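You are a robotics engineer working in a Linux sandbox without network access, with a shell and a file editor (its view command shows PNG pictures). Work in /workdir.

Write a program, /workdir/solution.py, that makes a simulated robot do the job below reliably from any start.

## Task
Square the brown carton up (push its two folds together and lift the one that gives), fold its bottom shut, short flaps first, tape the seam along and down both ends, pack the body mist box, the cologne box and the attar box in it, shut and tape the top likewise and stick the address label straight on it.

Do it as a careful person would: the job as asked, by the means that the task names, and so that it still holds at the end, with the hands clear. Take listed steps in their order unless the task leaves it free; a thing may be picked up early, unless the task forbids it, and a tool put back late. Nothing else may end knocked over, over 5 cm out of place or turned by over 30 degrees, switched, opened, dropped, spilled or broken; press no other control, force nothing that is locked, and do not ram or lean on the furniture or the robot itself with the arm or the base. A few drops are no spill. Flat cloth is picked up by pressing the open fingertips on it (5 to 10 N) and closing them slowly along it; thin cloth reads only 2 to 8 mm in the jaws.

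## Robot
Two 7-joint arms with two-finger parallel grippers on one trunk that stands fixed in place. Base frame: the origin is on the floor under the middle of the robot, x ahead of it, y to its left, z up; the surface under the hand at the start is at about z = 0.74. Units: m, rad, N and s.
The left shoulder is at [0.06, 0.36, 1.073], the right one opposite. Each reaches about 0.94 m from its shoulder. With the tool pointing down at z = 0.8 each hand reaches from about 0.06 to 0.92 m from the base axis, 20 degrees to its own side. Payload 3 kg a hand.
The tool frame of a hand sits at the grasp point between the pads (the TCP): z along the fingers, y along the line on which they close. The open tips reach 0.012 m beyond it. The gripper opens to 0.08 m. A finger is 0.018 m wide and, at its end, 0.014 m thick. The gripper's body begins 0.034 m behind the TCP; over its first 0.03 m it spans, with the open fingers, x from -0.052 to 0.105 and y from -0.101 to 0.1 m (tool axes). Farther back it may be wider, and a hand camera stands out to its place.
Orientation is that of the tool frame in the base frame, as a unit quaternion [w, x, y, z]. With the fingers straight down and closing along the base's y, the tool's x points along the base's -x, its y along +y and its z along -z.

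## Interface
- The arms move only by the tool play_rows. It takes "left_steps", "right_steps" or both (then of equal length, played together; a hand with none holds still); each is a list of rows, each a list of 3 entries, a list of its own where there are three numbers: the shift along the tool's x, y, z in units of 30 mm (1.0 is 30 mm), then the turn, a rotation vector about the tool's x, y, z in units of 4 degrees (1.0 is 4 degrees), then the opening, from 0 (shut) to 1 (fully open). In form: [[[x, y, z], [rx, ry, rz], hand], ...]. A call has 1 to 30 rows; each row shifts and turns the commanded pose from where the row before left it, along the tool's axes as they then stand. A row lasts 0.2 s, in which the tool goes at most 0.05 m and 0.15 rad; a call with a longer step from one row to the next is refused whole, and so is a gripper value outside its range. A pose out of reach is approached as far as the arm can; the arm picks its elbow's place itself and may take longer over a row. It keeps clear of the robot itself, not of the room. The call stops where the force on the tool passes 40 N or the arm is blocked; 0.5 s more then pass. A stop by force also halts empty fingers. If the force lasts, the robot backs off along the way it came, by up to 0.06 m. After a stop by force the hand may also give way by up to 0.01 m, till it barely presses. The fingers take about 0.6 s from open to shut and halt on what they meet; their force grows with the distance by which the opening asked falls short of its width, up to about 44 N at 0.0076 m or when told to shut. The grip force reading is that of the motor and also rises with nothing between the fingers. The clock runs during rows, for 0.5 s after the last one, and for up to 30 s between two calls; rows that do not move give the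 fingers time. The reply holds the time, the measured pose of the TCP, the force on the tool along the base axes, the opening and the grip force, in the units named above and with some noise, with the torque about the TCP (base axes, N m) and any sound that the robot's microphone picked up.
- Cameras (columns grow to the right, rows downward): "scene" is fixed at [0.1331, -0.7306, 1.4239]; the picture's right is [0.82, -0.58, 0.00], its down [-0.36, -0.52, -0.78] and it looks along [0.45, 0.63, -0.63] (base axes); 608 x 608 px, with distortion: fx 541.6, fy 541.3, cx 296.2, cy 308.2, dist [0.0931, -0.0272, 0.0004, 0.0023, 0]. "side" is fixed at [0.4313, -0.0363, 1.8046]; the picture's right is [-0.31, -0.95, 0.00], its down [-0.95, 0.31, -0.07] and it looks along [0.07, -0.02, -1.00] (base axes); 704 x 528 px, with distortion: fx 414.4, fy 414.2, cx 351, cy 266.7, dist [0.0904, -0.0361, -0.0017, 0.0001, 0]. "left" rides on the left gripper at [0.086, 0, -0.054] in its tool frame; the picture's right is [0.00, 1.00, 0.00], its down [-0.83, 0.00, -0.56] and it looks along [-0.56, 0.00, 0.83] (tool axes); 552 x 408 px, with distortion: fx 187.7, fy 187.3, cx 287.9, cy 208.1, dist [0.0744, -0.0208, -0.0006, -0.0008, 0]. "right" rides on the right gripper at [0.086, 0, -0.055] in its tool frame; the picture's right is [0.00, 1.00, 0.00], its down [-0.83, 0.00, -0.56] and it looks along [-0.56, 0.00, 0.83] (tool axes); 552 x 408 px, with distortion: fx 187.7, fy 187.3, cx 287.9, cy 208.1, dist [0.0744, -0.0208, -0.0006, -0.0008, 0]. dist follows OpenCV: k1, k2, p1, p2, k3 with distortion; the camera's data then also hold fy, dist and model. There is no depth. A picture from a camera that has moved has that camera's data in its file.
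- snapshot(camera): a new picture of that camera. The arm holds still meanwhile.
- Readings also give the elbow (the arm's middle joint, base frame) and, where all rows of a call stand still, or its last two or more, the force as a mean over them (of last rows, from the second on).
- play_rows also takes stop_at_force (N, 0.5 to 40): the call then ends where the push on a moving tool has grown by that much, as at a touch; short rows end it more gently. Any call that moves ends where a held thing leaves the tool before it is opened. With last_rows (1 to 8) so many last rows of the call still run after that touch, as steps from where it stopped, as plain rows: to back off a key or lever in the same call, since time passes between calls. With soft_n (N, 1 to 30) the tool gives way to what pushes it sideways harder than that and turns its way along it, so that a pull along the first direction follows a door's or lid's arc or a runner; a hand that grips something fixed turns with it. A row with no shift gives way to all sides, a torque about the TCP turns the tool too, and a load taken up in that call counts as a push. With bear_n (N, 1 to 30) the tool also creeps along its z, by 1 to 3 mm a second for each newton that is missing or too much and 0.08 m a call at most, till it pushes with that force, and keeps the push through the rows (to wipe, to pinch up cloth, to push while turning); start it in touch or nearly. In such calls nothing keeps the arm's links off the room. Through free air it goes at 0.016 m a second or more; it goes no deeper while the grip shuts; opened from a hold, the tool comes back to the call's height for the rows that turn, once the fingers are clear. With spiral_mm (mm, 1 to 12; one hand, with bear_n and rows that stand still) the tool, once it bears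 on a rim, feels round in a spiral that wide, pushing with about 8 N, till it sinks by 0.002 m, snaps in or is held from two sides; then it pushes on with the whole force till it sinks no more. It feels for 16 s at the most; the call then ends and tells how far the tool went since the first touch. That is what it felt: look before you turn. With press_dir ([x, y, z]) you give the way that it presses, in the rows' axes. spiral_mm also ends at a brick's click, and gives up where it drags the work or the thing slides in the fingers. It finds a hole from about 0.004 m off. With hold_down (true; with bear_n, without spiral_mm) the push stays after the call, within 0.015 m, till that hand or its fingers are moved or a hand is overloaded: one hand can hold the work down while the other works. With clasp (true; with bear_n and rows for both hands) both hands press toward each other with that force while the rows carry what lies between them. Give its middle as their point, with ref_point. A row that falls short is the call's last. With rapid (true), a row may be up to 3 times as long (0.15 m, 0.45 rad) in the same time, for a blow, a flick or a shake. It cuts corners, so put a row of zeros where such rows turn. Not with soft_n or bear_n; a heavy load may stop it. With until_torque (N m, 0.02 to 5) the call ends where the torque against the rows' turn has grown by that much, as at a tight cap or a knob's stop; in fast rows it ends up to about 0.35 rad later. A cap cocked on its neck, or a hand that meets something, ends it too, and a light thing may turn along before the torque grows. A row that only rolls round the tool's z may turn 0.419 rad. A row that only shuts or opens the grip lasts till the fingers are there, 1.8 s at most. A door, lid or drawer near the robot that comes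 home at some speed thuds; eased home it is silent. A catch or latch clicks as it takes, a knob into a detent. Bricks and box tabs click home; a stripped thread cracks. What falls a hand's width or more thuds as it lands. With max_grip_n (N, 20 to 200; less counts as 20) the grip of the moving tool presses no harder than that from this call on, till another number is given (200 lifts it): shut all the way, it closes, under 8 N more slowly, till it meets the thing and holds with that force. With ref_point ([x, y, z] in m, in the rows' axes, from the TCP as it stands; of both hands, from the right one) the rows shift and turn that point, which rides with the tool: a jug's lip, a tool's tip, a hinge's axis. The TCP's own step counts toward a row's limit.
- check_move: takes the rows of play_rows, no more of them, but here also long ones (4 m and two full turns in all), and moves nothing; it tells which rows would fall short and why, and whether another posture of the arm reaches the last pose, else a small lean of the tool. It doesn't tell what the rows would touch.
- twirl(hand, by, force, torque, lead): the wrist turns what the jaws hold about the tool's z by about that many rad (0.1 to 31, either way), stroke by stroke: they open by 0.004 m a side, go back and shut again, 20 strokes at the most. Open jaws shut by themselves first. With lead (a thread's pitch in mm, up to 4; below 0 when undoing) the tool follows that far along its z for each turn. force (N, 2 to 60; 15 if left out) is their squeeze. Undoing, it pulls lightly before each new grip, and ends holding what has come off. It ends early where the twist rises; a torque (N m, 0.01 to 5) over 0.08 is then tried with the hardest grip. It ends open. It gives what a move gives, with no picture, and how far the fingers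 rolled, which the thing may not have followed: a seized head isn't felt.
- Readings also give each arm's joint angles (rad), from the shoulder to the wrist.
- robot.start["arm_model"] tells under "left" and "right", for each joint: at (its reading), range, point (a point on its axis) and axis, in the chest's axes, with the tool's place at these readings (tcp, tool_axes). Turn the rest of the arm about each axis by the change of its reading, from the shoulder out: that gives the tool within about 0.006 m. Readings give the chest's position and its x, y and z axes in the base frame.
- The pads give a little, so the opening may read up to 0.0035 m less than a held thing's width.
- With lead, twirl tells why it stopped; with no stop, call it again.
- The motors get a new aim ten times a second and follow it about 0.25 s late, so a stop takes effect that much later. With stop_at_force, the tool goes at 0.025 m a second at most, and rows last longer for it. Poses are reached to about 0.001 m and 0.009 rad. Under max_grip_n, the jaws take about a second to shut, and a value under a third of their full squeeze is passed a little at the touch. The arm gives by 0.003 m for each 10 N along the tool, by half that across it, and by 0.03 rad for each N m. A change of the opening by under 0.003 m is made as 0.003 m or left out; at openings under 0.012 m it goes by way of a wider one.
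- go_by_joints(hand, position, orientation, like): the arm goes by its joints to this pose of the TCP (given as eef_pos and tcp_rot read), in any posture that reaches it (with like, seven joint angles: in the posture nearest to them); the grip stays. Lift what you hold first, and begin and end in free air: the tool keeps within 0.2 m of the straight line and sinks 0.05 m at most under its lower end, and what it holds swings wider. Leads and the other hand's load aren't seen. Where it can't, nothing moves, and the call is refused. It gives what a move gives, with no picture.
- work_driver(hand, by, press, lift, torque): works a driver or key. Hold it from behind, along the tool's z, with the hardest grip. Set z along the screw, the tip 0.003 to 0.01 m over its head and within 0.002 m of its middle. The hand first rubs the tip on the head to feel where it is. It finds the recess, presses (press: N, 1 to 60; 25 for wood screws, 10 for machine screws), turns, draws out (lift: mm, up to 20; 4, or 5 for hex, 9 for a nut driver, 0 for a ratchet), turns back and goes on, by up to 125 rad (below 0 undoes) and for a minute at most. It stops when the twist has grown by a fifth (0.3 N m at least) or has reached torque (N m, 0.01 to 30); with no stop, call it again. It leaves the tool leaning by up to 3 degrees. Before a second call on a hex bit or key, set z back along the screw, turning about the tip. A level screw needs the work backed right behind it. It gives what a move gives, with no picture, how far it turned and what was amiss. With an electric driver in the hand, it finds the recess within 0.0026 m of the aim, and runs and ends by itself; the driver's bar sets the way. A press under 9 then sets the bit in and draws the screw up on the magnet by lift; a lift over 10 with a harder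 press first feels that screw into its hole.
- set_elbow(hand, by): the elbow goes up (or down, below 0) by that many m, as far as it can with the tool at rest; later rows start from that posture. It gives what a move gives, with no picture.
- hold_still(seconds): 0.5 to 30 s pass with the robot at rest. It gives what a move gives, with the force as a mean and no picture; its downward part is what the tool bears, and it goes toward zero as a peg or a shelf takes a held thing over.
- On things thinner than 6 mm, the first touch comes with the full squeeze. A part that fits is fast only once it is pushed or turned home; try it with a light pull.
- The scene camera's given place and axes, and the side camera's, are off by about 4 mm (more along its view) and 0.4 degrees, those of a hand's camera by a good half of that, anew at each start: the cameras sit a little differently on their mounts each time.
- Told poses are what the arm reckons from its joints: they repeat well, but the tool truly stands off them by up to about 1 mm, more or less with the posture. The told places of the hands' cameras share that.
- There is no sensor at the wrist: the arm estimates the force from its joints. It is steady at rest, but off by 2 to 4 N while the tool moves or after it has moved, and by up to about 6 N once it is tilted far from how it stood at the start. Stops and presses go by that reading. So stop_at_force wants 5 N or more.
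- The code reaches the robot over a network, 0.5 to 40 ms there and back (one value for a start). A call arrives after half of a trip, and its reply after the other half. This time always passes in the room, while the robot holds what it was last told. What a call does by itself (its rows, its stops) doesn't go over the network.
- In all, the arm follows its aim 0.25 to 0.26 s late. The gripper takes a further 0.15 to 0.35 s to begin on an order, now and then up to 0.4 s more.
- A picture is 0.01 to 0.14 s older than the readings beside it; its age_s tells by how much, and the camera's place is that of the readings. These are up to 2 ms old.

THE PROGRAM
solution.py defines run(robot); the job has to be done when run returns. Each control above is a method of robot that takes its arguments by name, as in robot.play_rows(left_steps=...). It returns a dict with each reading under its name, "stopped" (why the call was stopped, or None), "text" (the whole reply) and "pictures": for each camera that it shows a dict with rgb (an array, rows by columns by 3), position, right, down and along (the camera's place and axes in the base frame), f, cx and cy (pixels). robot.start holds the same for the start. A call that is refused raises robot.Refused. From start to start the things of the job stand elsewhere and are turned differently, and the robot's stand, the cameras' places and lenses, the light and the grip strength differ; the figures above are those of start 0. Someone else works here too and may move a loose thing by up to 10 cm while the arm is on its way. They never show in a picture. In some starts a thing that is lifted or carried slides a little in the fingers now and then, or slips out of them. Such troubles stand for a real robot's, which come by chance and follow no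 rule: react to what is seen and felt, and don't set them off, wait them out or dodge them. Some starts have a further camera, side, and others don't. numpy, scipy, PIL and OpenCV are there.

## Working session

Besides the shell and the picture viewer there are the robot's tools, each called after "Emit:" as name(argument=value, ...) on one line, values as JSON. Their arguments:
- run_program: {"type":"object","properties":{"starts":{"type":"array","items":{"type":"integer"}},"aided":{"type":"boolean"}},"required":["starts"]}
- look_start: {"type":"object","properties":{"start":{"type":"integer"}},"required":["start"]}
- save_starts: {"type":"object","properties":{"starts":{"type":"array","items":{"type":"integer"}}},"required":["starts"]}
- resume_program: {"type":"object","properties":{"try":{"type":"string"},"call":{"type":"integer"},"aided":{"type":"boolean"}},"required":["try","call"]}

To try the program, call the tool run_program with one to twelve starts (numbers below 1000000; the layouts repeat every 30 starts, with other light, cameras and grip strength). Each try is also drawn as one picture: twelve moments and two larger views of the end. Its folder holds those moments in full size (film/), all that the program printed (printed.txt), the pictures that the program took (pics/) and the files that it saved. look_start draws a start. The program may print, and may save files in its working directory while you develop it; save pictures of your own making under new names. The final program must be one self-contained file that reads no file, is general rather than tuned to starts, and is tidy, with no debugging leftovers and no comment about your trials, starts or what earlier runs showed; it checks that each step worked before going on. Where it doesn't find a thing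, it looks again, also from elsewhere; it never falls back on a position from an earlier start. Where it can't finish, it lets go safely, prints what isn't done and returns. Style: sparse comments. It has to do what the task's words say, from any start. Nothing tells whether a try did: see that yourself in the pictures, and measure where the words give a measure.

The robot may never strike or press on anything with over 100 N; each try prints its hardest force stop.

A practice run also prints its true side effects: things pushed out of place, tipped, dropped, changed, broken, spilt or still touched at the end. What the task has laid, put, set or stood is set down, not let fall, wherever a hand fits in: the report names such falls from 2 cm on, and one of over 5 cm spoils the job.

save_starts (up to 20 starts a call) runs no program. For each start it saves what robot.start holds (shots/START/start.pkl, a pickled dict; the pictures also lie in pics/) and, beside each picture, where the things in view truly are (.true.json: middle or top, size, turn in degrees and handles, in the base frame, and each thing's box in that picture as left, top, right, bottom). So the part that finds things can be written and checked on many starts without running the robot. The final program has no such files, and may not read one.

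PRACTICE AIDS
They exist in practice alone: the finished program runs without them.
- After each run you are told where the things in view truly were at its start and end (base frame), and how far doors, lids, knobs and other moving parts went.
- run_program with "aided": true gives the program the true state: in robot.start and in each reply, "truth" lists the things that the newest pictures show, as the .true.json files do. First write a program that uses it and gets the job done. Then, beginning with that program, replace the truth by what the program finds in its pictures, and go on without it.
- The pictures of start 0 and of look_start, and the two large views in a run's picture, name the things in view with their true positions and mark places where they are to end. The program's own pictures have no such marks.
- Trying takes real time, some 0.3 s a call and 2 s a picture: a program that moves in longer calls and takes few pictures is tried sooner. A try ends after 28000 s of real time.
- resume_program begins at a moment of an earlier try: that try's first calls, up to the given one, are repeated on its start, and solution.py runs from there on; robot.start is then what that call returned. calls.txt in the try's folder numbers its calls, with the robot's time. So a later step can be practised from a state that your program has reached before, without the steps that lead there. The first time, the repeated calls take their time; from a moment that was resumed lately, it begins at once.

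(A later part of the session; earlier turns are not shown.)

```bash
cd /workdir && cat src/a_base.py src/b_kin.py src/c_arms.py
```

```text
import itertools
import math

import cv2
import numpy as np
from scipy import ndimage, optimize
from scipy.spatial.transform import Rotation

L, R = HANDS = "left", "right"
SIDE = {L: 1, R: -1}
X, Y, Z = np.eye(3)
rad, deg = math.radians, math.degrees


class Failed(Exception):
    pass


# ---------------------------------------------------------------- geometry

def sin(degrees):
    return math.sin(rad(degrees))


def cos(degrees):
    return math.cos(rad(degrees))


def vec(*a):
    return np.array(a, float)


def unit(v):
    v = np.asarray(v, float)
    return v / np.linalg.norm(v)


def wrap(a, period=360.0):
    return (a + period / 2) % period - period / 2


def rot(axis, degrees):
    return Rotation.from_rotvec(unit(axis) * rad(degrees)).as_matrix()


def pose(p=(0, 0, 0), r=None):
    t = np.eye(4)
    t[:3, 3] = p
    if r is not None:
        t[:3, :3] = r
    return t


def shift(x=0.0, y=0.0, z=0.0):
    return pose((x, y, z))


def above(t, height):
    return shift(z=height) @ t


def turn(axis, degrees, about=(0, 0, 0)):
    r = rot(axis, degrees)
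    return pose(np.asarray(about, float) - r @ np.asarray(about, float), r)


def flat_pose(x, y, z, yaw):
    return pose((x, y, z), rot(Z, yaw))


def inv(t):
    return pose(-t[:3, :3].T @ t[:3, 3], t[:3, :3].T)


def apply(t, p):
    return np.asarray(p, float) @ t[:3, :3].T + t[:3, 3]


def yaw_of(t):
    return deg(math.atan2(t[1, 0], t[0, 0]))


def axes(z, x):
    z = unit(z)
    x = unit(np.asarray(x, float) - np.dot(x, z) * z)
    return np.column_stack([x, np.cross(z, x), z])


def turn_between(a, b):
    return Rotation.from_matrix(a[:3, :3].T @ b[:3, :3]).as_rotvec()


def blend(a, b, f):
    r = a[:3, :3] @ Rotation.from_rotvec(turn_between(a, b) * f).as_matrix()
    return pose(a[:3, 3] + (b[:3, 3] - a[:3, 3]) * f, r)


def gap(a, b):
    return np.linalg.norm(a[:3, 3] - b[:3, 3]), np.linalg.norm(turn_between(a, b))


def down(yaw):
    """Fingers down; at yaw 0 the camera is on the robot's side of them."""
    return rot(Z, yaw) @ axes(-Z, -X)


def leaning(about_x, about_y, yaw):
    return Rotation.from_rotvec(np.radians([about_x, about_y, 0])).as_matrix() @ down(yaw)


def lean_and_yaw(t, near):
    axis = np.cross(-Z, t[:3, 2])
    size = np.linalg.norm(axis)
    lean = axis[:2] / max(size, 1e-9) * deg(math.atan2(size, -t[2, 2]))
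    upright = (leaning(*lean, 0) @ down(0).T).T @ t[:3, :3]
    return np.append(lean, near + wrap(yaw_of(upright) + 180 - near))


# ---------------------------------------------------------------- reach and clearance

EASY = vec(0.2, 0.0, 0.2, 2.2, 0.0, 1.2, -0.8)
EASE = vec(0.5, 0.5, 0.5, 0.25, 0.15, 0.25, 0)


class Chain:
    """One arm's joints, from the model that the robot tells. Works on many poses at once."""

    def __init__(self, model, chest):
        self.at = np.array(model["at"])
        self.low, self.high = np.array(model["range"]).T
        self.points = np.array(model["point"]) + chest
        self.axes = np.array([unit(a) for a in model["axis"]])
        self.tool = pose(np.add(model["tcp"], chest), Rotation.from_matrix(np.array(model["tool_axes"]).T).as_matrix())

    def forward(self, joints):
        """The tool's places and axes, and each joint's point and axis."""
        r, p = np.tile(np.eye(3), (len(joints), 1, 1)), np.zeros((len(joints), 3))
        points, directions = [], []
        for point, axis, angles in zip(self.points, self.axes, (joints - self.at).T):
            points.append(r @ point + p)
            directions.append(r @ axis)
            r = r @ Rotation.from_rotvec(np.outer(angles, axis)).as_matrix()
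            p = points[-1] - r @ point
        return r @ self.tool[:3, 3] + p, r @ self.tool[:3, :3], np.stack(points, 1), np.stack(directions, 1)

    def postures(self, goals):
        """Comfortable joint angles for the poses, and how far these stay from their limits (below 0: out of reach)."""
        goals = np.reshape(goals, (-1, 4, 4))
        q = np.tile(EASY, (len(goals), 1))
        for k in range(24):
            p, r, points, directions = self.forward(q)
            error = np.hstack([goals[:, :3, 3] - p, np.cross(r[:, :, 2], goals[:, :3, 2])])
            columns = np.concatenate([np.cross(directions, p[:, None] - points), directions], 2)
            free = (EASY - q) * EASE * (k < 18)
            wanted = error - np.einsum("nji,nj->ni", columns, free)
            weights = np.linalg.solve(columns.transpose(0, 2, 1) @ columns + 1e-3 * np.eye(6), wanted[..., None])
            step = (columns @ weights)[..., 0] + free
            q += step / np.maximum(1, np.abs(step).max(1, keepdims=True) / 0.4)
            q[:, :6] = np.clip(q, self.low, self.high)[:, :6]
        p, r, _, directions = self.forward(q)
        sine = (np.cross(r[:, :, 0], goals[:, :3, 0]) * directions[:, 6]).sum(1)
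        twist = np.arctan2(sine, (r[:, :, 0] * goals[:, :3, 0]).sum(1))
        q[:, 6] = EASY[6] + wrap(q[:, 6] + twist - EASY[6], 2 * math.pi)
        bent = q[:, 3] - 0.7
        margin = np.minimum(np.minimum(q - self.low, self.high - q).min(1), bent)
        return q, margin - 10 * np.linalg.norm(error, axis=1)


def grid(*ticks):
    return np.array(list(itertools.product(*ticks)), float)


def balls(points, radius):
    return np.column_stack([points, np.full(len(points), radius)])


def moved(frames, shape):
    return np.vstack([np.column_stack([apply(t, shape[:, :3]), shape[:, 3]]) for t in np.reshape(frames, (-1, 4, 4))])


def hand_shape(opening):
    finger = opening / 2 + 0.007
    return np.vstack([
        balls(grid([0], [-finger, finger], [0.004, -0.012, -0.028]), 0.01),
        balls(grid([-0.011, 0.011], np.linspace(-0.091, 0.091, 11), [-0.044]), 0.01),
        balls(grid([0], np.linspace(-0.075, 0.075, 5), [-0.075]), 0.028),
        balls([(-0.034, 0, -0.064), (0.097, 0, -0.067)], 0.024),
        balls(grid([0], [0], [-0.14, -0.21]), 0.065)])


def clearance(shape, blocks):
    """The least distance between balls and blocks, each given as its middle's pose and its half size."""
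    least = 1.0
    for frame, half in blocks:
        q = np.abs(apply(inv(frame), shape[:, :3])) - half
        least = min(least, (np.linalg.norm(np.maximum(q, 0), axis=1) + np.minimum(q.max(1), 0) - shape[:, 3]).min())
    return least


# ---------------------------------------------------------------- arms

HIGH = 1.05
REST = {h: pose((0.48, 0.33 * SIDE[h], 1.1), down(-45 * SIDE[h])) for h in HANDS}


class Arms:
    """Turns poses in the base frame into rows and keeps track of what was commanded."""

    def __init__(self, robot):
        self.robot = robot
        self.last = robot.start
        self.chains = {h: Chain(robot.start["arm_model"][h], robot.start["chest position"]) for h in HANDS}
        self.aim = {h: self.measured(h) for h in HANDS}
        self.opening = {h: min(0.08, self.width(h)) for h in HANDS}
        self.jolted = set()
        self.heard = ""

    def measured(self, hand):
        w, x, y, z = self.last[hand + "_tcp_rot"]
        return pose(self.last[hand + "_eef_pos"], Rotation.from_quat([x, y, z, w]).as_matrix())

    def width(self, hand):
        return self.last[hand + "_grip_width"]

    def force(self, hand):
        return np.array(self.last[hand + "_wrist_force"])

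    def joints(self, hand):
        return np.array(self.last[hand + "_joint angles"])

    def play(self, steps, **options):
        """steps: for each hand a list of (pose, opening), one for each row."""
        count = len(next(iter(steps.values())))
        size = math.ceil(count / math.ceil(count / 30))
        self.heard = ""
        for first in range(0, count, size):
            rows = {}
            for hand, path in steps.items():
                at, rows[hand + "_steps"] = self.aim[hand], []
                for t, opening in path[first:first + size]:
                    move = at[:3, :3].T @ (t[:3, 3] - at[:3, 3]) / 0.03
                    spin = np.degrees(turn_between(at, t)) / 4
                    rows[hand + "_steps"].append([move.tolist(), spin.tolist(), min(1.0, float(opening) / 0.08)])
                    at = t
                self.aim[hand], self.opening[hand] = at, opening
            self.last = self.robot.play_rows(**rows, **options)
            self.heard += " ".join(line for line in self.last["text"].splitlines() if line.startswith("heard"))
            why = self.last["stopped"]
            if not why and any(d > 0.02 or a > 0.15 for d, a in (gap(self.aim[h], self.measured(h)) for h in steps)):
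                why = "a pose was out of reach"
            if why:
                self.aim.update({h: self.measured(h) for h in steps})
                self.jolted.update(steps)
                raise Failed(why)

    def move(self, left=None, right=None, speed=0.22, spin=0.7, grip=None, rest=0, **options):
        """Goes through one pose or a list of poses with either hand or both in step."""
        paths = {h: np.reshape(p, (-1, 4, 4)) for h, p in ((L, left), (R, right)) if p is not None}
        opening = {h: self.opening[h] if grip is None else grip for h in paths}
        at = {h: self.aim[h] for h in paths}
        steps = {h: [] for h in paths}
        for k in range(max(map(len, paths.values()))):
            to = {h: p[min(k, len(p) - 1)] for h, p in paths.items()}
            need = max(max(d / speed, a / spin) for d, a in (gap(at[h], to[h]) for h in paths))
            count = max(1, math.ceil(need / 0.2 - 1e-6))
            for h in paths:
                steps[h] += [(blend(at[h], to[h], (i + 1) / count), opening[h]) for i in range(count)]
            at = to
        for h in paths:
            steps[h] += steps[h][-1:] * rest
        self.play(steps, **options)

    def both(self, pairs, **options):
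        self.move(*np.swapaxes(np.reshape(pairs, (-1, 2, 4, 4)), 0, 1), **options)

    def swing(self, hand, goal):
        """A straight way to the goal that turns the wrist the way round that keeps it within its range."""
        at, chain = self.aim[hand], self.chains[hand]
        start = lean_and_yaw(at, 0)
        end = lean_and_yaw(goal, start[2])
        ways = [[pose(at[:3, 3] + (goal[:3, 3] - at[:3, 3]) * f, leaning(*(start + (e - start) * f)))
                 for f in np.linspace(0, 1, 9)] for e in (end, end - Z * math.copysign(360, end[2] - start[2]))]
        twists = np.unwrap(chain.postures(ways)[0][:, 6].reshape(2, -1))
        twists = twists[:, -1] - twists[:, 0] + self.joints(hand)[6]
        return ways[np.abs(twists - EASY[6]).argmin()]

    def travel(self, left=None, right=None, speed=0.22, spin=0.7, **options):
        """Goes through free air."""
        ways = {h: self.swing(h, goal) for h, goal in ((L, left), (R, right)) if goal is not None}
        need = max(max(d / speed, a / spin) for way in ways.values() for d, a in map(gap, way, way[1:]))
        stages = np.linspace(0, 8, math.ceil(8 * need / 0.2 + 1e-3) + 1)[1:] - 1e-9
        self.move(**{h: [blend(way[int(s)], way[int(s) + 1], s % 1) for s in stages] for h, way in ways.items()},
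                  speed=speed * 1.02, spin=spin * 1.02, **options)
        for hand in self.jolted & set(ways):
            self.aim[hand] = self.measured(hand)
            self.jolted.remove(hand)

    def rise(self, *hands, level=HIGH):
        low = {h: above(self.aim[h], level - self.aim[h][2, 3]) for h in hands if self.aim[h][2, 3] < level - 0.01}
        if low:
            self.move(**low, speed=0.18)

    def reach(self, left=None, right=None, level=HIGH, **options):
        """Goes up, across and down to the poses, slowly at the end."""
        goals = {h: t for h, t in ((L, left), (R, right)) if t is not None}
        self.rise(*goals, level=level)
        self.travel(**{h: above(t, max(0, level - t[2, 3])) for h, t in goals.items()}, **options)
        drop = max(level - t[2, 3] for t in goals.values())
        if drop > 0:
            heights = [z for z in (0.035, 0.02, 0.01) if z < drop] + [0]
            self.move(**{h: [blend(t, self.aim[h], z / drop) for z in heights] for h, t in goals.items()}, speed=0.15)

    def rest(self, *hands):
        self.reach(**{h: REST[h] for h in hands})
        for hand in hands:
            self.unwind(hand)

    def grip(self, hands, opening, force=200):
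        self.move(**{h: self.aim[h] for h in hands}, grip=opening, rest=5, max_grip_n=force)

    def press(self, starts, towards, force, give, reach=0.012, first=0.0):
        """From poses just clear of a thing, the hands go on until each pushes with that force. Returns how far.

        give is how far a hand yields for each newton; the first step is `first` longer.
        """
        self.move(**starts, speed=0.05, rest=2)
        idle = {h: self.force(h) for h in starts}
        depth = {h: first + 0.6 * force * give for h in starts}
        for _ in range(10):
            self.move(**{h: pose(towards[h] * depth[h]) @ starts[h] for h in starts}, speed=0.015, rest=2)
            missing = {h: force - (idle[h] - self.force(h)) @ towards[h] for h in starts}
            if all(-0.5 * force < m < 0.2 * force for m in missing.values()):
                break
            depth = {h: depth[h] + 0.8 * missing[h] * give for h in starts}
            if max(depth.values()) > first + force * give + reach:
                raise Failed("a hand met nothing where it was to press")
        return depth

    def unwind(self, hand):
        """Brings a twisted arm back to its comfortable posture."""
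        t = self.aim[hand]
        easy = self.chains[hand].postures(t)[0][0]
        if np.abs(easy - self.joints(hand)).max() > 0.6:
            x, y, z, w = Rotation.from_matrix(t[:3, :3]).as_quat()
            try:
                self.last = self.robot.go_by_joints(hand=hand, position=t[:3, 3].tolist(), orientation=[w, x, y, z],
                                                    like=easy.tolist())
            except self.robot.Refused:
                self.last = self.robot.set_elbow(hand=hand, by=0.3)
            if self.last["stopped"] or gap(t, self.measured(hand))[0] > 0.004:
                self.aim[hand] = self.measured(hand)
```

```bash
cd /workdir && cat src/e_poses.py src/h_scene.py
```

```text
# ---------------------------------------------------------------- the things, and how the hands meet them
# The standing carton's frame has x along the seam, toward where the tape ends, and lies at the height of its rim.
# A pair holds the left and the right hand's pose.

TABLE = 0.74
CARD, FLAP = 0.0035, 0.0705
INNER = vec(0.1, 0.07, 0)
OUTER = INNER + CARD
SIDES = -X, X, -Y, Y
UPENDED, UPRIGHT = TABLE + 0.168, TABLE + 0.1
SHUT = 0.0055
TIP = 0.012
FLAT = vec(0.167, 0.12, 0)
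BOX = vec(0.05, 0.026, 0.018)
LABEL = vec(0.038, 0.04, 0)
FEEDER = 0.075
HUB = vec(0.0356, 0.0093, 0.054)
ROLLER = vec(0.1363, -0.0485, 0.029)
GUN_GRIP = pose((-0.04, -0.0175, 0.029), down(0))
GUN_SHAPE = np.vstack([balls(np.linspace((-0.14, -0.0175, 0.029), (-0.03, -0.0175, 0.029), 6), 0.017),
                       balls([HUB + (0.03 * cos(a), 0.03 * sin(a), -0.025) for a in range(0, 360, 45)], 0.032),
                       balls(np.linspace((0.02, -0.04, 0.029), (0.13, -0.04, 0.029), 4), 0.029)])
BOX_SHAPE = balls(grid([-0.032, 0, 0.032], [-0.008, 0.008], [0.018]), 0.021)
LABEL_GRIP = pose((0.032, -0.031, FEEDER), axes((-cos(38), 0, -sin(38)), -Y))


def rectangle(half, z):
    return vec((-1, -1, 0), (1, -1, 0), (1, 1, 0), (-1, 1, 0)) * half + Z * z


def hoops(*outlines):
    return balls(np.vstack([np.linspace(c, np.roll(c, -1, 0), 9).reshape(-1, 3) for c in outlines]), 0)


def carton_shape(rim):
    return hoops(*(rectangle(OUTER, z) for z in (TABLE - rim + 0.02, TABLE - rim + 0.07, FLAP)))


def on_flap(out, angle, along, off=0.0):
    """A point on the flap at the side `out`, folded in by that angle, `off` its inner face."""
    hinge = out * INNER + Z * CARD * abs(out[1])
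    return hinge + (Z * cos(angle) - out * sin(angle)) * along + (out * cos(angle) + Z * sin(angle)) * off


def tips_at(point, out, tilt):
    """The hand leans toward `out` by tilt, with its camera on that side."""
    return pose(point, axes(-Z * cos(tilt) - out * sin(tilt), out * cos(tilt) - Z * sin(tilt))) @ shift(z=-TIP)


def corners_at(point, out, tilt):
    """The leading corners of both fingertips at a point."""
    return tips_at(point, out, tilt) @ shift(0.009 if tilt <= 90 else -0.009)


def dragging(height):
    return vec(*(tips_at(out * 0.095 + Z * height, out, 0) for out in (-X, X)))


def at_folds(gap_width):
    return vec(corners_at(vec(-0.166 - gap_width, 0, 0.0035), -X, 8), corners_at(vec(0.165 + gap_width, 0, 0.0085), X, 20))


def lifting_fold(angle):
    return vec(at_folds(0)[0], corners_at(vec(0.03 + 0.135 * cos(angle), 0, 0.004 + 0.14 * sin(angle)), X, 20))


def between_folds(angle, tilts=(90, 90), gap_width=0.0):
    """The hands at the two folds of the carton, which is open by that angle, in the frame of the line between them."""
    half = math.hypot(0.1 + 0.07 * cos(angle), 0.07 * sin(angle)) + gap_width
    return vec(*(corners_at(out * half, out, tilt) for out, tilt in zip((-X, X), tilts)))


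def pushing(inside, height):
    """The back of one finger of each open hand on a short flap, the other finger outside the wall."""
    return vec(*(pose(out * (INNER[0] - inside + 0.056) + Z * (height + TIP), axes(-Z, -Y)) for out in (-X, X)))


def pinching(height):
    return vec(*(pose(vec(0.06, 0.072, 0) * s + Z * (0.056 + height), axes(-Z, X * s)) for s in (-1, 1)))


def on_edge(out, angle):
    return tips_at(on_flap(out, angle, FLAP, CARD), out, np.interp(angle, (-30, 0, 56, 90), (55, 45, 38, 25)))


def splaying(axis, angle):
    tilt = np.interp(angle, (-100, -50, 16), (-10, 0, 30 if axis[1] else 10))
    return vec(*(tips_at(on_flap(out, angle, 0.058, -0.009 * abs(cos(angle + tilt))), out, tilt) for out in (-axis, axis)))


def raising(angle):
    return vec(*(corners_at(on_flap(out, angle, 0.056, CARD), out, 20) for out in (-Y, Y)))


def clasping(gap_width, tilt):
    """The open fingers astride two opposite upright edges, in the frame of the line between them."""
    return vec(*(corners_at(out * (0.1106 + gap_width) + Z * math.copysign(0.009, 90 - tilt), out, tilt) for out in (-X, X)))


def rolling(along, height, facing, slope, depth=0.0):
    """The hand with the gun, whose roller is pressed `depth` into a point of the seam's plane."""
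    centre = vec(along, 0, SHUT + height) + vec(cos(facing), 0, sin(facing)) * (depth - 0.014)
    return pose(centre, axes(Y, vec(cos(slope), 0, sin(slope)))) @ pose(-ROLLER) @ GUN_GRIP


def box_grip(offset=0.036, roll=0, pitch=0):
    return shift(offset, 0, 0.034) @ turn(X, roll) @ turn(Y, pitch) @ pose(r=axes(-Z, X))


def box_in(along, roll, pitch, floor):
    """A box lies across the carton with one end just over the floor: the hand does not fit in any deeper."""
    box = pose(r=Rotation.from_rotvec(np.radians([-pitch, roll, 0])).as_matrix() @ rot(Z, -90))
    corner = min(rectangle(BOX, 0), key=lambda c: apply(box, c)[2])
    low, hand = apply(box, corner), box @ box_grip()
    return shift(along + corner[1] - low[0], -0.028 - hand[1, 3], TABLE - UPRIGHT + floor - low[2]) @ hand


def labelling(height, back=0.0):
    return pose((0.031, -0.005, SHUT + height), axes((0, -cos(18), -sin(18)), X)) @ shift(z=-0.07 - back)


FOLD_LINE = shift(z=-0.0455) @ turn(Z, 38) @ turn(X, -90)
OVERBEND = 134
ON_SHORT_FLAPS = pose((0, -0.035, 0.0075), axes(-Z, -Y))
ON_SEAM = pose((0.03, 0, SHUT + 0.0023), axes(-Z, X - Y)) @ turn(Y, -15) @ shift(z=-TIP)
BESIDE_SEAM = tips_at(vec(-0.02, -0.045, SHUT + 0.0045), -Y, 30)
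ON_LABEL = tips_at(vec(0, 0.013, SHUT + 0.004), -Y, 25)
BOX_PLACES = box_in(0.063, -18, 21, 0.008), box_in(-0.063, 18, 21, 0.008), box_in(0, 0, 25, 0.007)
# The roller's way: along the seam, height over the top, the direction in which it presses, the gun's slope.
UP_FIRST_END = [(-0.1035, -0.05, 0, -65), (-0.1035, -0.025, 0, -65), (-0.1035, -0.008, 0, -65), (-0.1035, 0, 0, -65),
                (-0.1035, 0, -45, -65), (-0.1035, 0, -90, -65), (-0.09, 0, -90, -65), (-0.07, 0, -90, -65)]
ALONG_SEAM = [(along, 0, -90, np.interp(along, (-0.07, -0.04, 0.07), (-65, -80, -142))) for along in np.linspace(-0.05, 0.09, 8)]
DOWN_SECOND_END = [(0.1035, 0, -90, -142), (0.1035, 0, -135, -142), (0.1035, 0, -180, -142), (0.1035, -0.008, -180, -142),
                   (0.1035, -0.028, -180, -142), (0.1035, -0.05, -180, -142)]
CUTTING = [(0.1035, -0.05, -180, slope) for slope in range(-136, -119, 3)]


# ---------------------------------------------------------------- the scene

class Scene:
    """Where the things are, as the hand cameras last saw them."""

    def __init__(self, arms):
        self.arms = arms
        self.places, self.mounts = {}, {}
        self.near, self.left, self.bare = XS[0], YS[-1], None
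        self.carton, self.skew, self.flaps = None, 0.0, np.zeros(4)

    def shoot(self, *hands):
        pictures = []
        for hand in hands:
            picture = Picture(self.arms.robot.snapshot(camera=hand)["pictures"][hand], self.arms.measured(hand))
            if len(self.mounts.setdefault(hand, [])) < 3 and self.arms.width(hand) > 0.0795:
                self.mounts[hand] += mount_errors(picture)
            pictures.append(picture.correct(np.median(self.mounts[hand] or [0 * X], 0), self.arms.width(hand)))
        return pictures

    def see_table(self, pictures):
        bare = ndimage.binary_opening(plan_view(pictures, "table", 0) > 0.4, iterations=2)
        parts, count = ndimage.label(bare)
        if not count:
            raise Failed("the table was not found")
        self.bare = parts == np.bincount(parts[bare]).argmax()
        self.near = np.percentile(XS[self.bare.argmax(0)[self.bare.any(0)]], 30)
        self.left = np.percentile(YS[::-1][self.bare[:, ::-1].argmax(1)[self.bare.any(1)]], 60)

    def see(self, name, pictures, within=9.0):
        """Measures a thing where it was, or else searches for it within that distance. True if it is there."""
        patches, yaws, colour, faces = LOOKS[name]
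        sightings = [(p, colour, lying(faces)) for p in pictures]
        allowed = (XS[:, None] > self.near) & (YS < self.left)
        if name in self.places:
            allowed &= around(self.places[name], within)
        if name in BOXES and "tape gun" in self.places:
            allowed &= ~around(self.places["tape gun"] @ shift(-0.04), 0.12)
        guess, score = spot(pictures, patches, yaws, allowed)
        if score < (0.3 if name in BOXES else 0.7):
            return False
        tries = [fit(sightings, guess + Z * yaw, (0.01, 0.01, 10)) for yaw in ((0, -45, 45, 90) if name in BOXES else (0,))]
        (x, y, yaw), quality = max(tries, key=lambda result: result[1])
        if quality < 0.35:
            return False
        self.places[name] = flat_pose(x, y, TABLE, yaw)
        if name == "label":
            self.places["feeder"] = self.places[name]
        return True

    def survey(self, names, hands=HANDS):
        """Looks over the table from one place after another until all these things are found."""
        pictures, missing = [], list(names)
        for k, (x, *sides) in enumerate(((0.42, 0.2, -0.36), (0.56, 0.36, -0.56), (0.62, 0.1, -0.25), (0.4, 0, -0.65))):
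            ahead = max(0.1, self.near + 0.3 - x)
            self.arms.reach(**{h: viewing((x, y, 1.2), (x + ahead, 0.85 * y, TABLE), X)
                               for h, y in zip(HANDS, sides) if h in hands}, grip=0.08)
            pictures += self.shoot(*hands)
            if not self.places:
                self.see_table(pictures)
            if k:
                missing = [name for name in missing if not self.see(name, pictures)]
                if not set(missing) - {"leaflet"}:
                    return
        raise Failed("not found: " + ", ".join(missing))

    def see_carton(self, pictures):
        rim = self.carton[2, 3]
        sightings = [(p, "card", standing(rim)) for p in pictures]
        yaw = yaw_of(self.carton)
        found = spot(pictures, plain_patches("card", OUTER, 0, rim - TABLE), yaw + np.arange(-40, 41, 8), around(self.carton, 0.15))
        tries = [fit(sightings, [*guess, self.skew, *self.flaps], (0.008, 0.008, 4, 4, 12, 12, 12, 12))
                 for guess in ((*self.carton[:2, 3], yaw), found[0])]
        (x, y, yaw, skew, *flaps), quality = max(tries, key=lambda result: result[1])
        if quality > 0.5:
            self.carton, self.skew, self.flaps = flat_pose(x, y, rim, yaw), skew, vec(*flaps)
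        return quality > 0.5

    def measure_carton(self, hands=HANDS):
        """Looks at the standing carton from its sides, and notes what else has moved."""
        pictures = []
        for ahead, aside, height in (0.08, 0.27, 0.4), (0.2, 0.2, 0.4), (0.1, 0.3, 0.5):
            middle = vec(*self.carton[:2, 3], TABLE + 0.06)
            eyes = {h: vec(np.clip(middle[0] + ahead, 0.45, 0.68), middle[1] + SIDE[h] * aside, TABLE + height) for h in hands}
            self.arms.reach(**{h: viewing(eye, middle + Z * 0.08, middle - eye + Z * height) for h, eye in eyes.items()}, grip=0.08)
            pictures += self.shoot(*hands)
            if len(pictures) > 1 and self.see_carton(pictures):
                return pictures
        raise Failed("the carton does not stand as it should")

    def blocks(self, *without):
        found = [(place @ middle, half) for name, place in self.places.items() if name not in without
                 for middle, half in BULK.get(name, [])]
        return found + ARM_BASES

    def rate(self, frames, keys, body=None, blocks=None):
        """How well keys of (hand, pose, shape), given in each of the frames, are reached clear of things. 1 is ample."""
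        frames = np.reshape(frames, (-1, 4, 4))
        blocks = self.blocks("flat carton", *BOXES) if blocks is None else blocks
        shape = np.vstack([moved(t, form) for _, t, form in keys] + ([] if body is None else [body]))
        scores = np.minimum(1, [clearance(moved(frame, shape), blocks) / 0.015 for frame in frames])
        for hand, t, _ in keys:
            hopeful = scores > -1
            if hopeful.any():
                scores[hopeful] = np.minimum(scores[hopeful], self.arms.chains[hand].postures(frames[hopeful] @ t)[1] / 0.25)
        return np.maximum(scores, -1)

    def choose(self, frames, scores, start, body=None):
        """The best of the frames, the nearer to start the better, to which the body can slide along the table."""
        blocks = self.blocks("flat carton", *BOXES)
        effort = np.array([d + 0.1 * a for d, a in (gap(start, frame) for frame in frames)])
        for k in np.argsort(effort - scores):
            if body is None:
                return frames[k]
            least = min(0.008, clearance(moved(start, body), blocks) - 0.001)
            if clearance(swept(start, frames[k], body), blocks) > least:
                return frames[k]
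        return start

    def stands(self, rim, yaws):
        """Places where the carton could stand on the table."""
        frames = [flat_pose(self.near + 0.1 * abs(cos(yaw)) + 0.07 * abs(sin(yaw)) + x, y, rim, yaw)
                  for x in (0.008, 0.025, 0.045, 0.07, 0.1, 0.13) for y in np.arange(-0.26, 0.11, 0.03) for yaw in yaws]
        return np.array(frames)


def around(place, radius):
    return np.hypot(XS[:, None] - place[0, 3], YS - place[1, 3]) < radius


def swept(start, end, shape):
    return moved([blend(start, end, f) for f in np.linspace(0, 1, 7)], shape)


def pair_keys(opening, *pairs):
    return [(hand, t, hand_shape(opening)) for pair in pairs for hand, t in zip(HANDS, pair)]


def room_for(frame, keys):
    return np.vstack([moved(frame @ t, shape) for _, t, shape in keys])
```

```bash
cd /workdir && cat src/f_cam.py src/g_looks.py src/dev.py src/x1.py
```

```text
# ---------------------------------------------------------------- pictures

CAMERA_IN_TOOL = pose((0.086, 0, -0.054), axes((-0.562, 0, 0.827), Y))
TABLE_TINT = vec(-0.19, -0.18)
CELL = 0.005
XS, YS = np.arange(0.1, 1.15, CELL), np.arange(-0.95, 0.65, CELL)


class Picture:
    """A hand camera's picture, sorted into the colours of the things."""

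    def __init__(self, data, tool):
        self.tool = tool
        self.at = np.array(data["position"], float)
        self.axes = np.column_stack([data["right"], data["down"], data["along"]]).astype(float)
        self.focal, self.centre = vec(data["f"], data.get("fy", data["f"])), vec(data["cx"], data["cy"])
        self.dist = np.asarray(data.get("dist", np.zeros(5)), float)
        self.masks = {name: cv2.GaussianBlur(np.float32(m), (0, 0), 0.8) for name, m in colours(data["rgb"]).items()}
        self.clear = np.ones(data["rgb"].shape[:2], np.float32)

    def correct(self, mount_error, opening):
        """Puts the camera where it truly is and blanks out the gripper."""
        self.at += self.tool[:3, :3] @ mount_error
        finger = np.vstack([grid([-0.011, 0.011], [-0.002, 0.018], [0.014]), grid([-0.016, 0.016], [0, 0.035], [-0.036])])
        body = grid([-0.02, 0.02], np.linspace(-0.1, 0.1, 9), [-0.031, -0.06])
        for part in finger + Y * opening / 2, (finger + Y * opening / 2) * (1, -1, 1), body:
            cv2.fillConvexPoly(self.clear, cv2.convexHull(np.int32(self.project(apply(self.tool, part)))), 0)
        return self

    def project(self, points):
        q = (np.asarray(points, float) - self.at) @ self.axes
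        x, y = np.moveaxis(q[..., :2] / np.maximum(q[..., 2:], 0.01), -1, 0)
        r2 = np.minimum(x * x + y * y, ((self.centre / self.focal) ** 2).sum())
        k1, k2, p1, p2, k3 = self.dist
        gain = 1 + r2 * (k1 + r2 * (k2 + r2 * k3)) + 2 * np.clip(p1 * y + p2 * x, -0.1, 0.1)
        return np.stack([x * gain + p2 * r2, y * gain + p1 * r2], -1) * self.focal + self.centre

    def shows(self, colour, points):
        """For each point, how much it has the colour and whether it is in view."""
        pixels = self.project(points)
        clear = pick(self.clear, pixels)
        return pick(self.masks[colour], pixels) * clear, clear


def pick(image, pixels):
    return ndimage.map_coordinates(image, [pixels[..., 1], pixels[..., 0]], order=1)


def colours(rgb):
    """The cast is taken from the gripper's grey body at the picture's foot, then more exactly from the table."""
    logs = np.log(cv2.GaussianBlur(np.float32(rgb), (0, 0), 0.8) + 2)
    tint = logs[..., :2] - logs[..., 1:]
    tint -= np.median(tint[-8:, tint.shape[1] // 3:-tint.shape[1] // 3], (0, 1))
    light = logs[..., 1] - math.log(120)
    for radius in 0.12, 0.07, 0.05:
        table = np.linalg.norm(tint - TABLE_TINT, axis=2) < radius
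        if table.mean() > 0.02:
            tint -= np.median(tint[table], 0) - TABLE_TINT
            light -= np.median(light[table])
    hue, strength = np.degrees(np.arctan2(tint[..., 1], tint[..., 0])), np.linalg.norm(tint, axis=2)
    from_table = np.linalg.norm(tint - TABLE_TINT, axis=2)

    def like(low, high, least):
        return (low < hue) & (hue < high) & (strength > least)

    def filled(mask):
        return cv2.morphologyEx(np.uint8(mask), cv2.MORPH_CLOSE, np.ones((5, 5)))

    def glossy(mask):
        core = ndimage.binary_opening(mask, iterations=2)
        return ndimage.binary_dilation(core, iterations=10, mask=filled(mask | glints))

    printed = cv2.morphologyEx(light, cv2.MORPH_TOPHAT, np.ones((7, 7))) > 0.12
    glints = (from_table > 0.1) & (printed | (strength < 0.25) & (light > 0))
    grey = strength < 0.15
    return {"table": from_table < 0.085, "card": like(42, 73, 0.24), "tape": like(48, 73, 0.6), "red": like(-8, 25, 0.5),
            "crimson": glossy(like(-35, 22, 0.25)), "yellow": glossy(like(74, 110, 0.2)),
            "navy": glossy(like(-150, -85, 0.18) & (from_table > 0.11)),
            "white": filled(grey & (light > 0)), "dark": grey & (light < -0.05), "black": grey & (light < -0.3)}


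def viewing(eye, target, fingers):
    """The tool pose whose camera looks from eye at target, with the fingers on the given side."""
    along = unit(np.subtract(target, eye))
    return pose(eye, axes(along, np.cross(fingers, along))) @ inv(CAMERA_IN_TOOL)


def share(pictures, colour, points):
    """For each point, the share of the pictures that show the colour there."""
    has, clear = np.sum([p.shows(colour, points) for p in pictures], 0)
    return has / np.maximum(clear, 1)


def plan_view(pictures, colour, height, xs=XS, ys=YS):
    return share(pictures, colour, np.stack(np.broadcast_arrays(xs[:, None], ys, TABLE + height), -1))


def spot(pictures, patches, yaws, allowed):
    """Searches the allowed cells for patches of (colour, weight, height, points). Returns x, y, yaw and the score."""
    if not allowed.any():
        return np.zeros(3), 0.0
    cells = math.ceil(max(np.linalg.norm(p[3], axis=1).max() for p in patches) / CELL)
    window = tuple(slice(max(0, k.min() - cells), k.max() + cells + 1) for k in np.nonzero(allowed))
    xs, ys = XS[window[0]], YS[window[1]]
    views = {key: plan_view(pictures, *key, xs, ys) for key in {(colour, height) for colour, _, height, _ in patches}}
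    bins = (np.arange(-cells, cells + 2) - 0.5) * CELL
    best = -9, 0, 0, 0
    for yaw in yaws:
        score = np.where(allowed[window], 0, -9.0)
        for colour, weight, height, points in patches:
            kernel = np.histogram2d(*(rot(Z, yaw)[:2, :2] @ points.T), bins)[0] * weight / len(points)
            score += cv2.filter2D(views[colour, height], -1, kernel, borderType=cv2.BORDER_CONSTANT)
        i, j = np.unravel_index(score.argmax(), score.shape)
        best = max(best, (score[i, j], xs[i], ys[j], yaw))
    return vec(*best[1:]), best[0]


def rims(faces):
    along = np.linspace(0.04, 0.96, 14)[:, None]
    return faces[:, :, None] * (1 - along) + np.roll(faces, -1, 1)[:, :, None] * along


def outline_errors(picture, colour, faces, variants, reach):
    """Along the outline of some quadrangles: how far out the colour ends, whether it does, and how variants move it."""
    pixels = picture.project(rims(faces))
    tangents = np.gradient(pixels, axis=2)
    normals = tangents[..., ::-1] * (1, -1) / (np.linalg.norm(tangents, axis=-1, keepdims=True) + 1e-9)
    normals *= np.sign(((pixels - pixels.mean((1, 2), keepdims=True)) * normals).sum((2, 3), keepdims=True))
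    outside = picture.clear.copy()
    for face, corners in zip(pixels, picture.project(faces)):
        cv2.fillPoly(outside, [np.int32(np.concatenate([corners[:, None], face], 1).reshape(-1, 2).round())], 0)
    use = (pick(outside, pixels + 2 * normals) > 0.7) & (pick(outside, pixels + 4 * normals) > 0.9)
    use &= (pick(picture.clear, pixels - 4 * normals) > 0.9) & (np.linalg.norm(tangents, axis=-1) > 0.4)
    steps = np.arange(-reach - 3, reach + 3.1, 0.5)
    profile = pick(picture.masks[colour], pixels[use][:, None] + normals[use][:, None] * steps[:, None])
    fall = -ndimage.gaussian_filter1d(profile, 2.5, order=1, mode="nearest")
    at = (fall * (1 - 0.5 * np.abs(steps) / reach))[:, 5:-5].argmax(1) + 5
    before, peak, after = (fall[np.arange(len(at)), at + k] for k in (-1, 0, 1))
    errors = steps[at] + np.clip(0.25 * (after - before) / np.maximum(2 * peak - before - after, 1e-6), -0.5, 0.5)
    found = (peak > 0.06) & (pick(picture.clear, pixels[use] + normals[use] * (errors[:, None] + 2)) > 0.9)
    moves = [((picture.project(rims(v)) - pixels) * normals).sum(-1)[use] for v in variants]
    return np.column_stack([errors, found, *moves])


def fit(sightings, guess, spread):
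    """Fits outlines, each given as (picture, colour, shape(*values)). Returns the values and the share that fits."""
    guess, spread = np.asarray(guess, float), np.asarray(spread, float)
    change, quality = np.zeros(len(guess) + 1), 0.0
    for reach in 18, 10, 5, 3:
        values = guess + change[:-1] * spread
        rows = [outline_errors(picture, colour, shape(*values), [shape(*(values + d)) for d in np.diag(spread / 20)], reach)
                for picture, colour, shape in sightings]
        if sum(map(len, rows)) < 30:
            return guess, 0.0
        rows = np.vstack(rows)
        slopes = np.column_stack([rows[:, 2:] * 20, np.full(len(rows), 0.5)])
        wanted, left = rows[:, 0] + slopes @ change, rows[:, 0]
        for width in reach * np.geomspace(0.8, 0.3, 5):
            weighted = slopes.T * rows[:, 1] / (1 + (left / width) ** 2) ** 2
            change = np.linalg.solve(weighted @ slopes + 2 * np.eye(len(change)), weighted @ wanted)
            left = wanted - slopes @ change
        quality = np.mean(rows[:, 1] * (np.abs(left) < 1.6))
    return guess + change[:-1] * spread, quality


def mount_errors(picture):
    """How far the camera is off its told place on the tool, if the pads of the open fingers show it well."""
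    error, quality = fit([(picture, "black", lambda *e: apply(picture.tool, PADS - e))], (0, 0, 0), (0.003, 0.003, 0.003))
    return [error] if quality > 0.5 else []


# ---------------------------------------------------------------- how the things look

def patch(x0, x1, y0, y1):
    return grid(np.arange(x0 + 0.001, x1, 0.003), np.arange(y0 + 0.001, y1, 0.003))


def frame_patch(half, width):
    points = patch(-half[0] - width, half[0] + width, -half[1] - width, half[1] + width)
    return points[(np.abs(points) > half[:2]).any(1)]


def ring_patch(centre, inner, outer):
    points = patch(-outer, outer, -outer, outer)
    radius = np.linalg.norm(points, axis=1)
    return points[(inner <= radius) & (radius < outer)] + centre[:2]


def plain_patches(colour, half, *heights):
    return [(colour, sign / len(heights), height, points) for height in heights
            for sign, points in ((1, patch(-half[0], half[0], -half[1], half[1])), (-1, frame_patch(half, 0.015)))]


def sleeve(foot, top):
    return np.stack([foot, np.roll(foot, -1, 0), np.roll(top, -1, 0), top], 1)


def cuboid(half, low, high):
    return np.vstack([sleeve(rectangle(half, low), rectangle(half, high)), [rectangle(half, high)]])


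def disc(centre, radius):
    rim = vec(*((cos(a), sin(a), 0) for a in range(0, 360, 18))) * radius + centre
    return np.stack([rim[:9], rim[1:10], rim[18:9:-1], rim[:10:-1]], 1)


def lying(faces):
    return lambda x, y, yaw: apply(flat_pose(x, y, TABLE, yaw), faces)


def standing(rim):
    """The walls and the four upper flaps of the carton, whose end walls may be skewed."""
    def shape(x, y, yaw, skew, *flaps):
        faces = list(sleeve(rectangle(OUTER, TABLE - rim), rectangle(OUTER, CARD / 2)))
        for out, angle in zip(SIDES, flaps):
            along = np.cross(Z, out) * (INNER - 0.003)
            faces.append([on_flap(out, angle, r, CARD / 2) + along * s for r, s in ((0, -1), (0, 1), (FLAP, 1), (FLAP, -1))])
        return apply(flat_pose(x, y, rim, yaw), np.array(faces) @ vec(X, (-sin(skew), cos(skew), 0), Z))
    return shape


PADS = np.vstack([cuboid(vec(0.0078, 0.0052, 0), -0.0051, 0.011) + (-0.0005, y, 0) for y in (-0.045, 0.045)])
BOXES = {"body mist box": "crimson", "cologne box": "yellow", "attar box": "navy"}
# For each thing: the patches and yaws to search for, and the colour and faces of its outline.
LOOKS = {
    "flat carton": (plain_patches("card", FLAT, 0.006), range(-180, 0, 5), "card",
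                    np.vstack([cuboid(FLAT, 0, 0.006), cuboid(vec(0.1703, 0.05, 0), 0, 0.006)]) + X * 0.002),
    "tape gun": ([("red", 0.4, 0.035, patch(-0.153, -0.025, -0.028, -0.007)), ("red", 0.3, HUB[2], ring_patch(HUB, 0, 0.036)),
                  ("card", 0.3, HUB[2], ring_patch(HUB, 0.039, 0.055))], range(-180, 180, 6), "red",
                 np.vstack([cuboid(vec(0.0646, 0.0106, 0), 0.0173, 0.0434) + (-0.088, -0.0178, 0), disc(HUB, 0.0367)])),
    "label": ([("white", 0.5, FEEDER, patch(-0.038, 0.038, -0.04, 0.04)),
               ("dark", 0.5, FEEDER, np.vstack([patch(-0.06, 0.06, 0.043, 0.1), patch(-0.06, -0.042, -0.01, 0.043),
                                               patch(0.042, 0.06, -0.01, 0.043)]))],
              range(-270, 90, 6), "white", rectangle(LABEL, FEEDER)[None]),
    "leaflet": ([("white", 0.4, 0.008, patch(-0.21, 0.21, -0.093, -0.086)), ("table", 0.3, 0, patch(-0.21, 0.21, -0.11, -0.1)),
                 ("white", 0.3, 0.06, patch(-0.21, 0.21, -0.06, -0.045))], range(-130, -50, 3), "white",
                vec(((-0.21, -0.0965, 0), (0.21, -0.0965, 0), (0.21, 0.0965, 0.265), (-0.21, 0.0965, 0.265)))),
    **{name: (plain_patches(colour, BOX, 0, 0.036), range(-90, 90, 9), colour, cuboid(BOX, 0, 0.036))
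       for name, colour in BOXES.items()}}
# The room that each thing takes: blocks, given by their middle and half size.
BULK = {"flat carton": [(shift(z=0.005), FLAT + 0.005)],
        "tape gun": [(shift(-0.088, -0.0175, 0.022), (0.066, 0.012, 0.022)), (shift(0.036, 0.003, 0.029), (0.052, 0.06, 0.029)),
                     (shift(0.115, -0.03, 0.029), (0.04, 0.033, 0.029))],
        "feeder": [(shift(0, 0.043, FEEDER / 2), (0.06, 0.059, FEEDER / 2)), (shift(z=FEEDER), LABEL + 0.002)],
        "leaflet": [(shift(0, 0.016, 0.121) @ turn(X, -36), (0.21, 0.02, 0.17))],
        **{name: [(shift(z=BOX[2]), BOX)] for name in BOXES}}
ARM_BASES = [(shift(0.06, y, 0.9), (0.07, 0.07, 0.25)) for y in (-0.36, 0.36)]


# ---- DEV
import time as _time, pickle as _pickle
np.set_printoptions(precision=4, suppress=True, linewidth=200)
_LOG = open("log.txt", "w")
_REC = open("rec.pkl", "wb"); _T0 = _time.time()
def log(*a):
    print(*a, file=_LOG); _LOG.flush()
class Spy:
    def __init__(s, robot):
        s._r = robot; s.start = robot.start; s.Refused = robot.Refused; s.n = 0; s.truth = {}; s.fresh=set(); s.take(robot.start); s.k = 0; s.brief()
    def take(s, r):
        if r.get("truth"):
            s.fresh=set()
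            for t in r["truth"]:
                s.truth[t["name"].replace("brown carton ", "")] = t; s.fresh.add(t["name"].replace("brown carton ", ""))
    def __getattr__(s, name):
        f = getattr(s._r, name)
        def g(**kw):
            s.n += 1
            try:
                r = f(**kw)
            except s.Refused as e:
                log(f"#{s.n} {name} REFUSED {e}"); raise
            s.take(r)
            if "clock" in r:
                _pickle.dump((name, kw, {k: v for k, v in r.items() if k != "pictures"}), _REC); _REC.flush()
                extra = [l for l in r["text"].split("\n") if not l.startswith(("left_", "right_", "chest", "clock", "left joints", "right joints", "stops so far"))]
                extra = [e[:110] for e in extra]
                hs = [h for h in (L, R) if h + "_steps" in kw or kw.get("hand") == h] or [L, R]
                log(f"#{s.n} t={r['clock']}", *[f"{h[0].upper()}{r[h+'_eef_pos']} F{r[h+'_wrist_force']} w{r[h+'_grip_width']}".replace(", ", ",") for h in hs], *extra, s.brief())
            return r
        return g
    seen = {}
    def brief(s):
        out = []
        for n in sorted(s.fresh, key=lambda n: n.split()[1:2] + [n]):
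            t = s.truth[n]
            if "now" in t: k, v = "".join(w[0] for w in n.split()[:2]), f"{abs(t['now']) if t['now']==0 else t['now']:.0f}"
            else: k, v = n.replace("brown ", "").replace("red tape ", "").replace("address ", "")[:6], f"{t.get('centre', t.get('top'))}y{t.get('yaw'):.0f}t{t.get('tilt')}".replace(" ", "")
            if k in ("bw", "lw", "inside"):
                if k == "inside" or "right wall" in s.fresh: continue
                k, v = "rw", (v if k == "lw" else str(180 - int(v)))
            if n in ("label feeder", "carton leaflet"): k = n[-6:]
            if k in s.seen and s.seen[k] != v: out.append(f"{k}={v}")
            s.seen[k] = v
        return "| " + " ".join(out) if out else ""
    tag = ""
    def snapshot(s, camera):
        r = s.__getattr__("snapshot")(camera=camera); p = dict(r["pictures"][camera]); s.k += 1
        name = f"d{s.k:03d}_{s.tag}_{camera}"
        cv2.imwrite(name + ".png", p.pop("rgb")[:, :, ::-1]); p["truth"] = dict(s.truth); p["fresh"] = set(s.fresh); p["call"] = s.n
        _pickle.dump(p, open(name + ".pkl", "wb")); log("pic", s.k, s.tag, camera, s.brief())
        return r

_MODEL = {'left': {'at': [0.16179, 0.18134, 0.08465, 1.92492, -0.0178, 1.03568, 0.25395], 'range': [[-2.86234, 2.86234], [-1.72788, 1.72788], [-2.86234, 2.86234], [0.10472, 3.03687], [-2.86234, 2.86234], [-0.57596, 3.12414], [-3.64774, 2.07694]], 'point': [[0.06, 0.36, 0.0], [0.06, 0.36, 0.0], [0.1162, 0.3508, 0.3108], [0.1949, 0.3309, 0.296], [0.5557, 0.2387, 0.1713], [0.5557, 0.2387, 0.1713], [0.641, 0.2166, 0.0643]], 'axis': [[0.0, 0.0, -1.0], [0.1611, 0.9869, 0.0], [-0.1779, 0.029, -0.9836], [0.2425, 0.97, -0.0152], [-0.8328, 0.2162, 0.5096], [0.2513, 0.9679, 0.0001], [-0.0003, 0.0, 1.0]], 'slides': [False, False, False, False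, False, False, False], 'tcp': [0.641, 0.2166, -0.0357], 'tool_axes': [[-1.0, 0.0002, -0.0003], [0.0002, 1.0, 0.0], [0.0003, 0.0, -1.0]]}, 'right': {'at': [0.0932, 0.1323, 0.04625, 2.08567, -0.00768, 0.9245, 0.14329], 'range': [[-2.86234, 2.86234], [-1.72788, 1.72788], [-2.86234, 2.86234], [0.10472, 3.03687], [-2.86234, 2.86234], [-0.57596, 3.12414], [-3.64774, 2.07694]], 'point': [[0.06, -0.36, 0.0], [0.06, -0.36, 0.0], [0.1015, -0.3561, 0.3132], [0.1825, -0.3447, 0.3024], [0.535, -0.2944, 0.1367], [0.535, -0.2944, 0.1367], [0.6221, -0.2818, 0.0296]], 'axis': [[0.0, 0.0, 1.0], [-0.093, 0.9957, 0.0], [0.1314, 0.0123, 0.9913], [-0.1385, 0.9903, 0.0061], [0.7897, 0.1141, -0.6028], [-0.1431, 0.9897, -0.0001], [-0.0007, -0.0002, -1.0]], 'slides': [False, False, False, False, False, False, False], 'tcp': [0.622, -0.2819, -0.0704], 'tool_axes': [[-1.0, -0.0003, 0.0007], [-0.0003, 1.0, -0.0002], [-0.0007, -0.0002, -1.0]]}}
def run(robot):
    robot=Spy(robot); a=Arms(robot)
    def pics(tag,*hs):
        robot.tag=tag
        for h in hs: robot.snapshot(camera=h)
    def go(l,r):
        l,r=[t if t is not None and a.chains[h].postures(t)[1][0]>0.03 else None for h,t in zip(HANDS,(l,r))]
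        if l is None and r is None: log('skip'); return
        try: a.travel(l,r)
        except Failed as e: log('fail',e)
    def T(n): t=robot.truth[n]; return flat_pose(*t['centre'],t['yaw'])
    for x in (0.42,0.6):
        go(*[viewing((x,y,1.2),(x+0.12,y*0.9,TABLE),X) for y in (0.2,-0.36)]); pics('survey',L,R)
    C=T('brown carton')@shift(0.07)
    go(*[viewing(np.minimum(C[:3,3]+(-0.04,y,0.36),(0.62,9,9)),C[:3,3]+(0.03,0.2*y,0),X) for y in (0.16,-0.16)]); pics('flat',L,R)
    G=T('red tape gun'); G[2,3]=TABLE
    for i,n in enumerate(('body mist box','cologne box','attar box')):
        B=T(n); yaw=wrap(yaw_of(B)+90+50,180)-50
        go(pose(B[:3,3]+Z*0.14,down(yaw))@shift(0.035),above(G@GUN_GRIP,0.16)); pics('box',L)
        if i==0: pics('gun',R)
    a.move(above(a.aim[L],0.1),above(a.aim[R],0.08))
    go(pose((0.45,0.3,1.1),down(-40)),T('address label')@pose((0.02,-0.03,0.13),axes(-Z,-Y))); pics('label',R)
    go(pose((0.5,0.5,1.2),leaning(110,0,-90)),pose((0.5,-0.6,1.2),leaning(-110,0,90))); pics("away",L,R)
```

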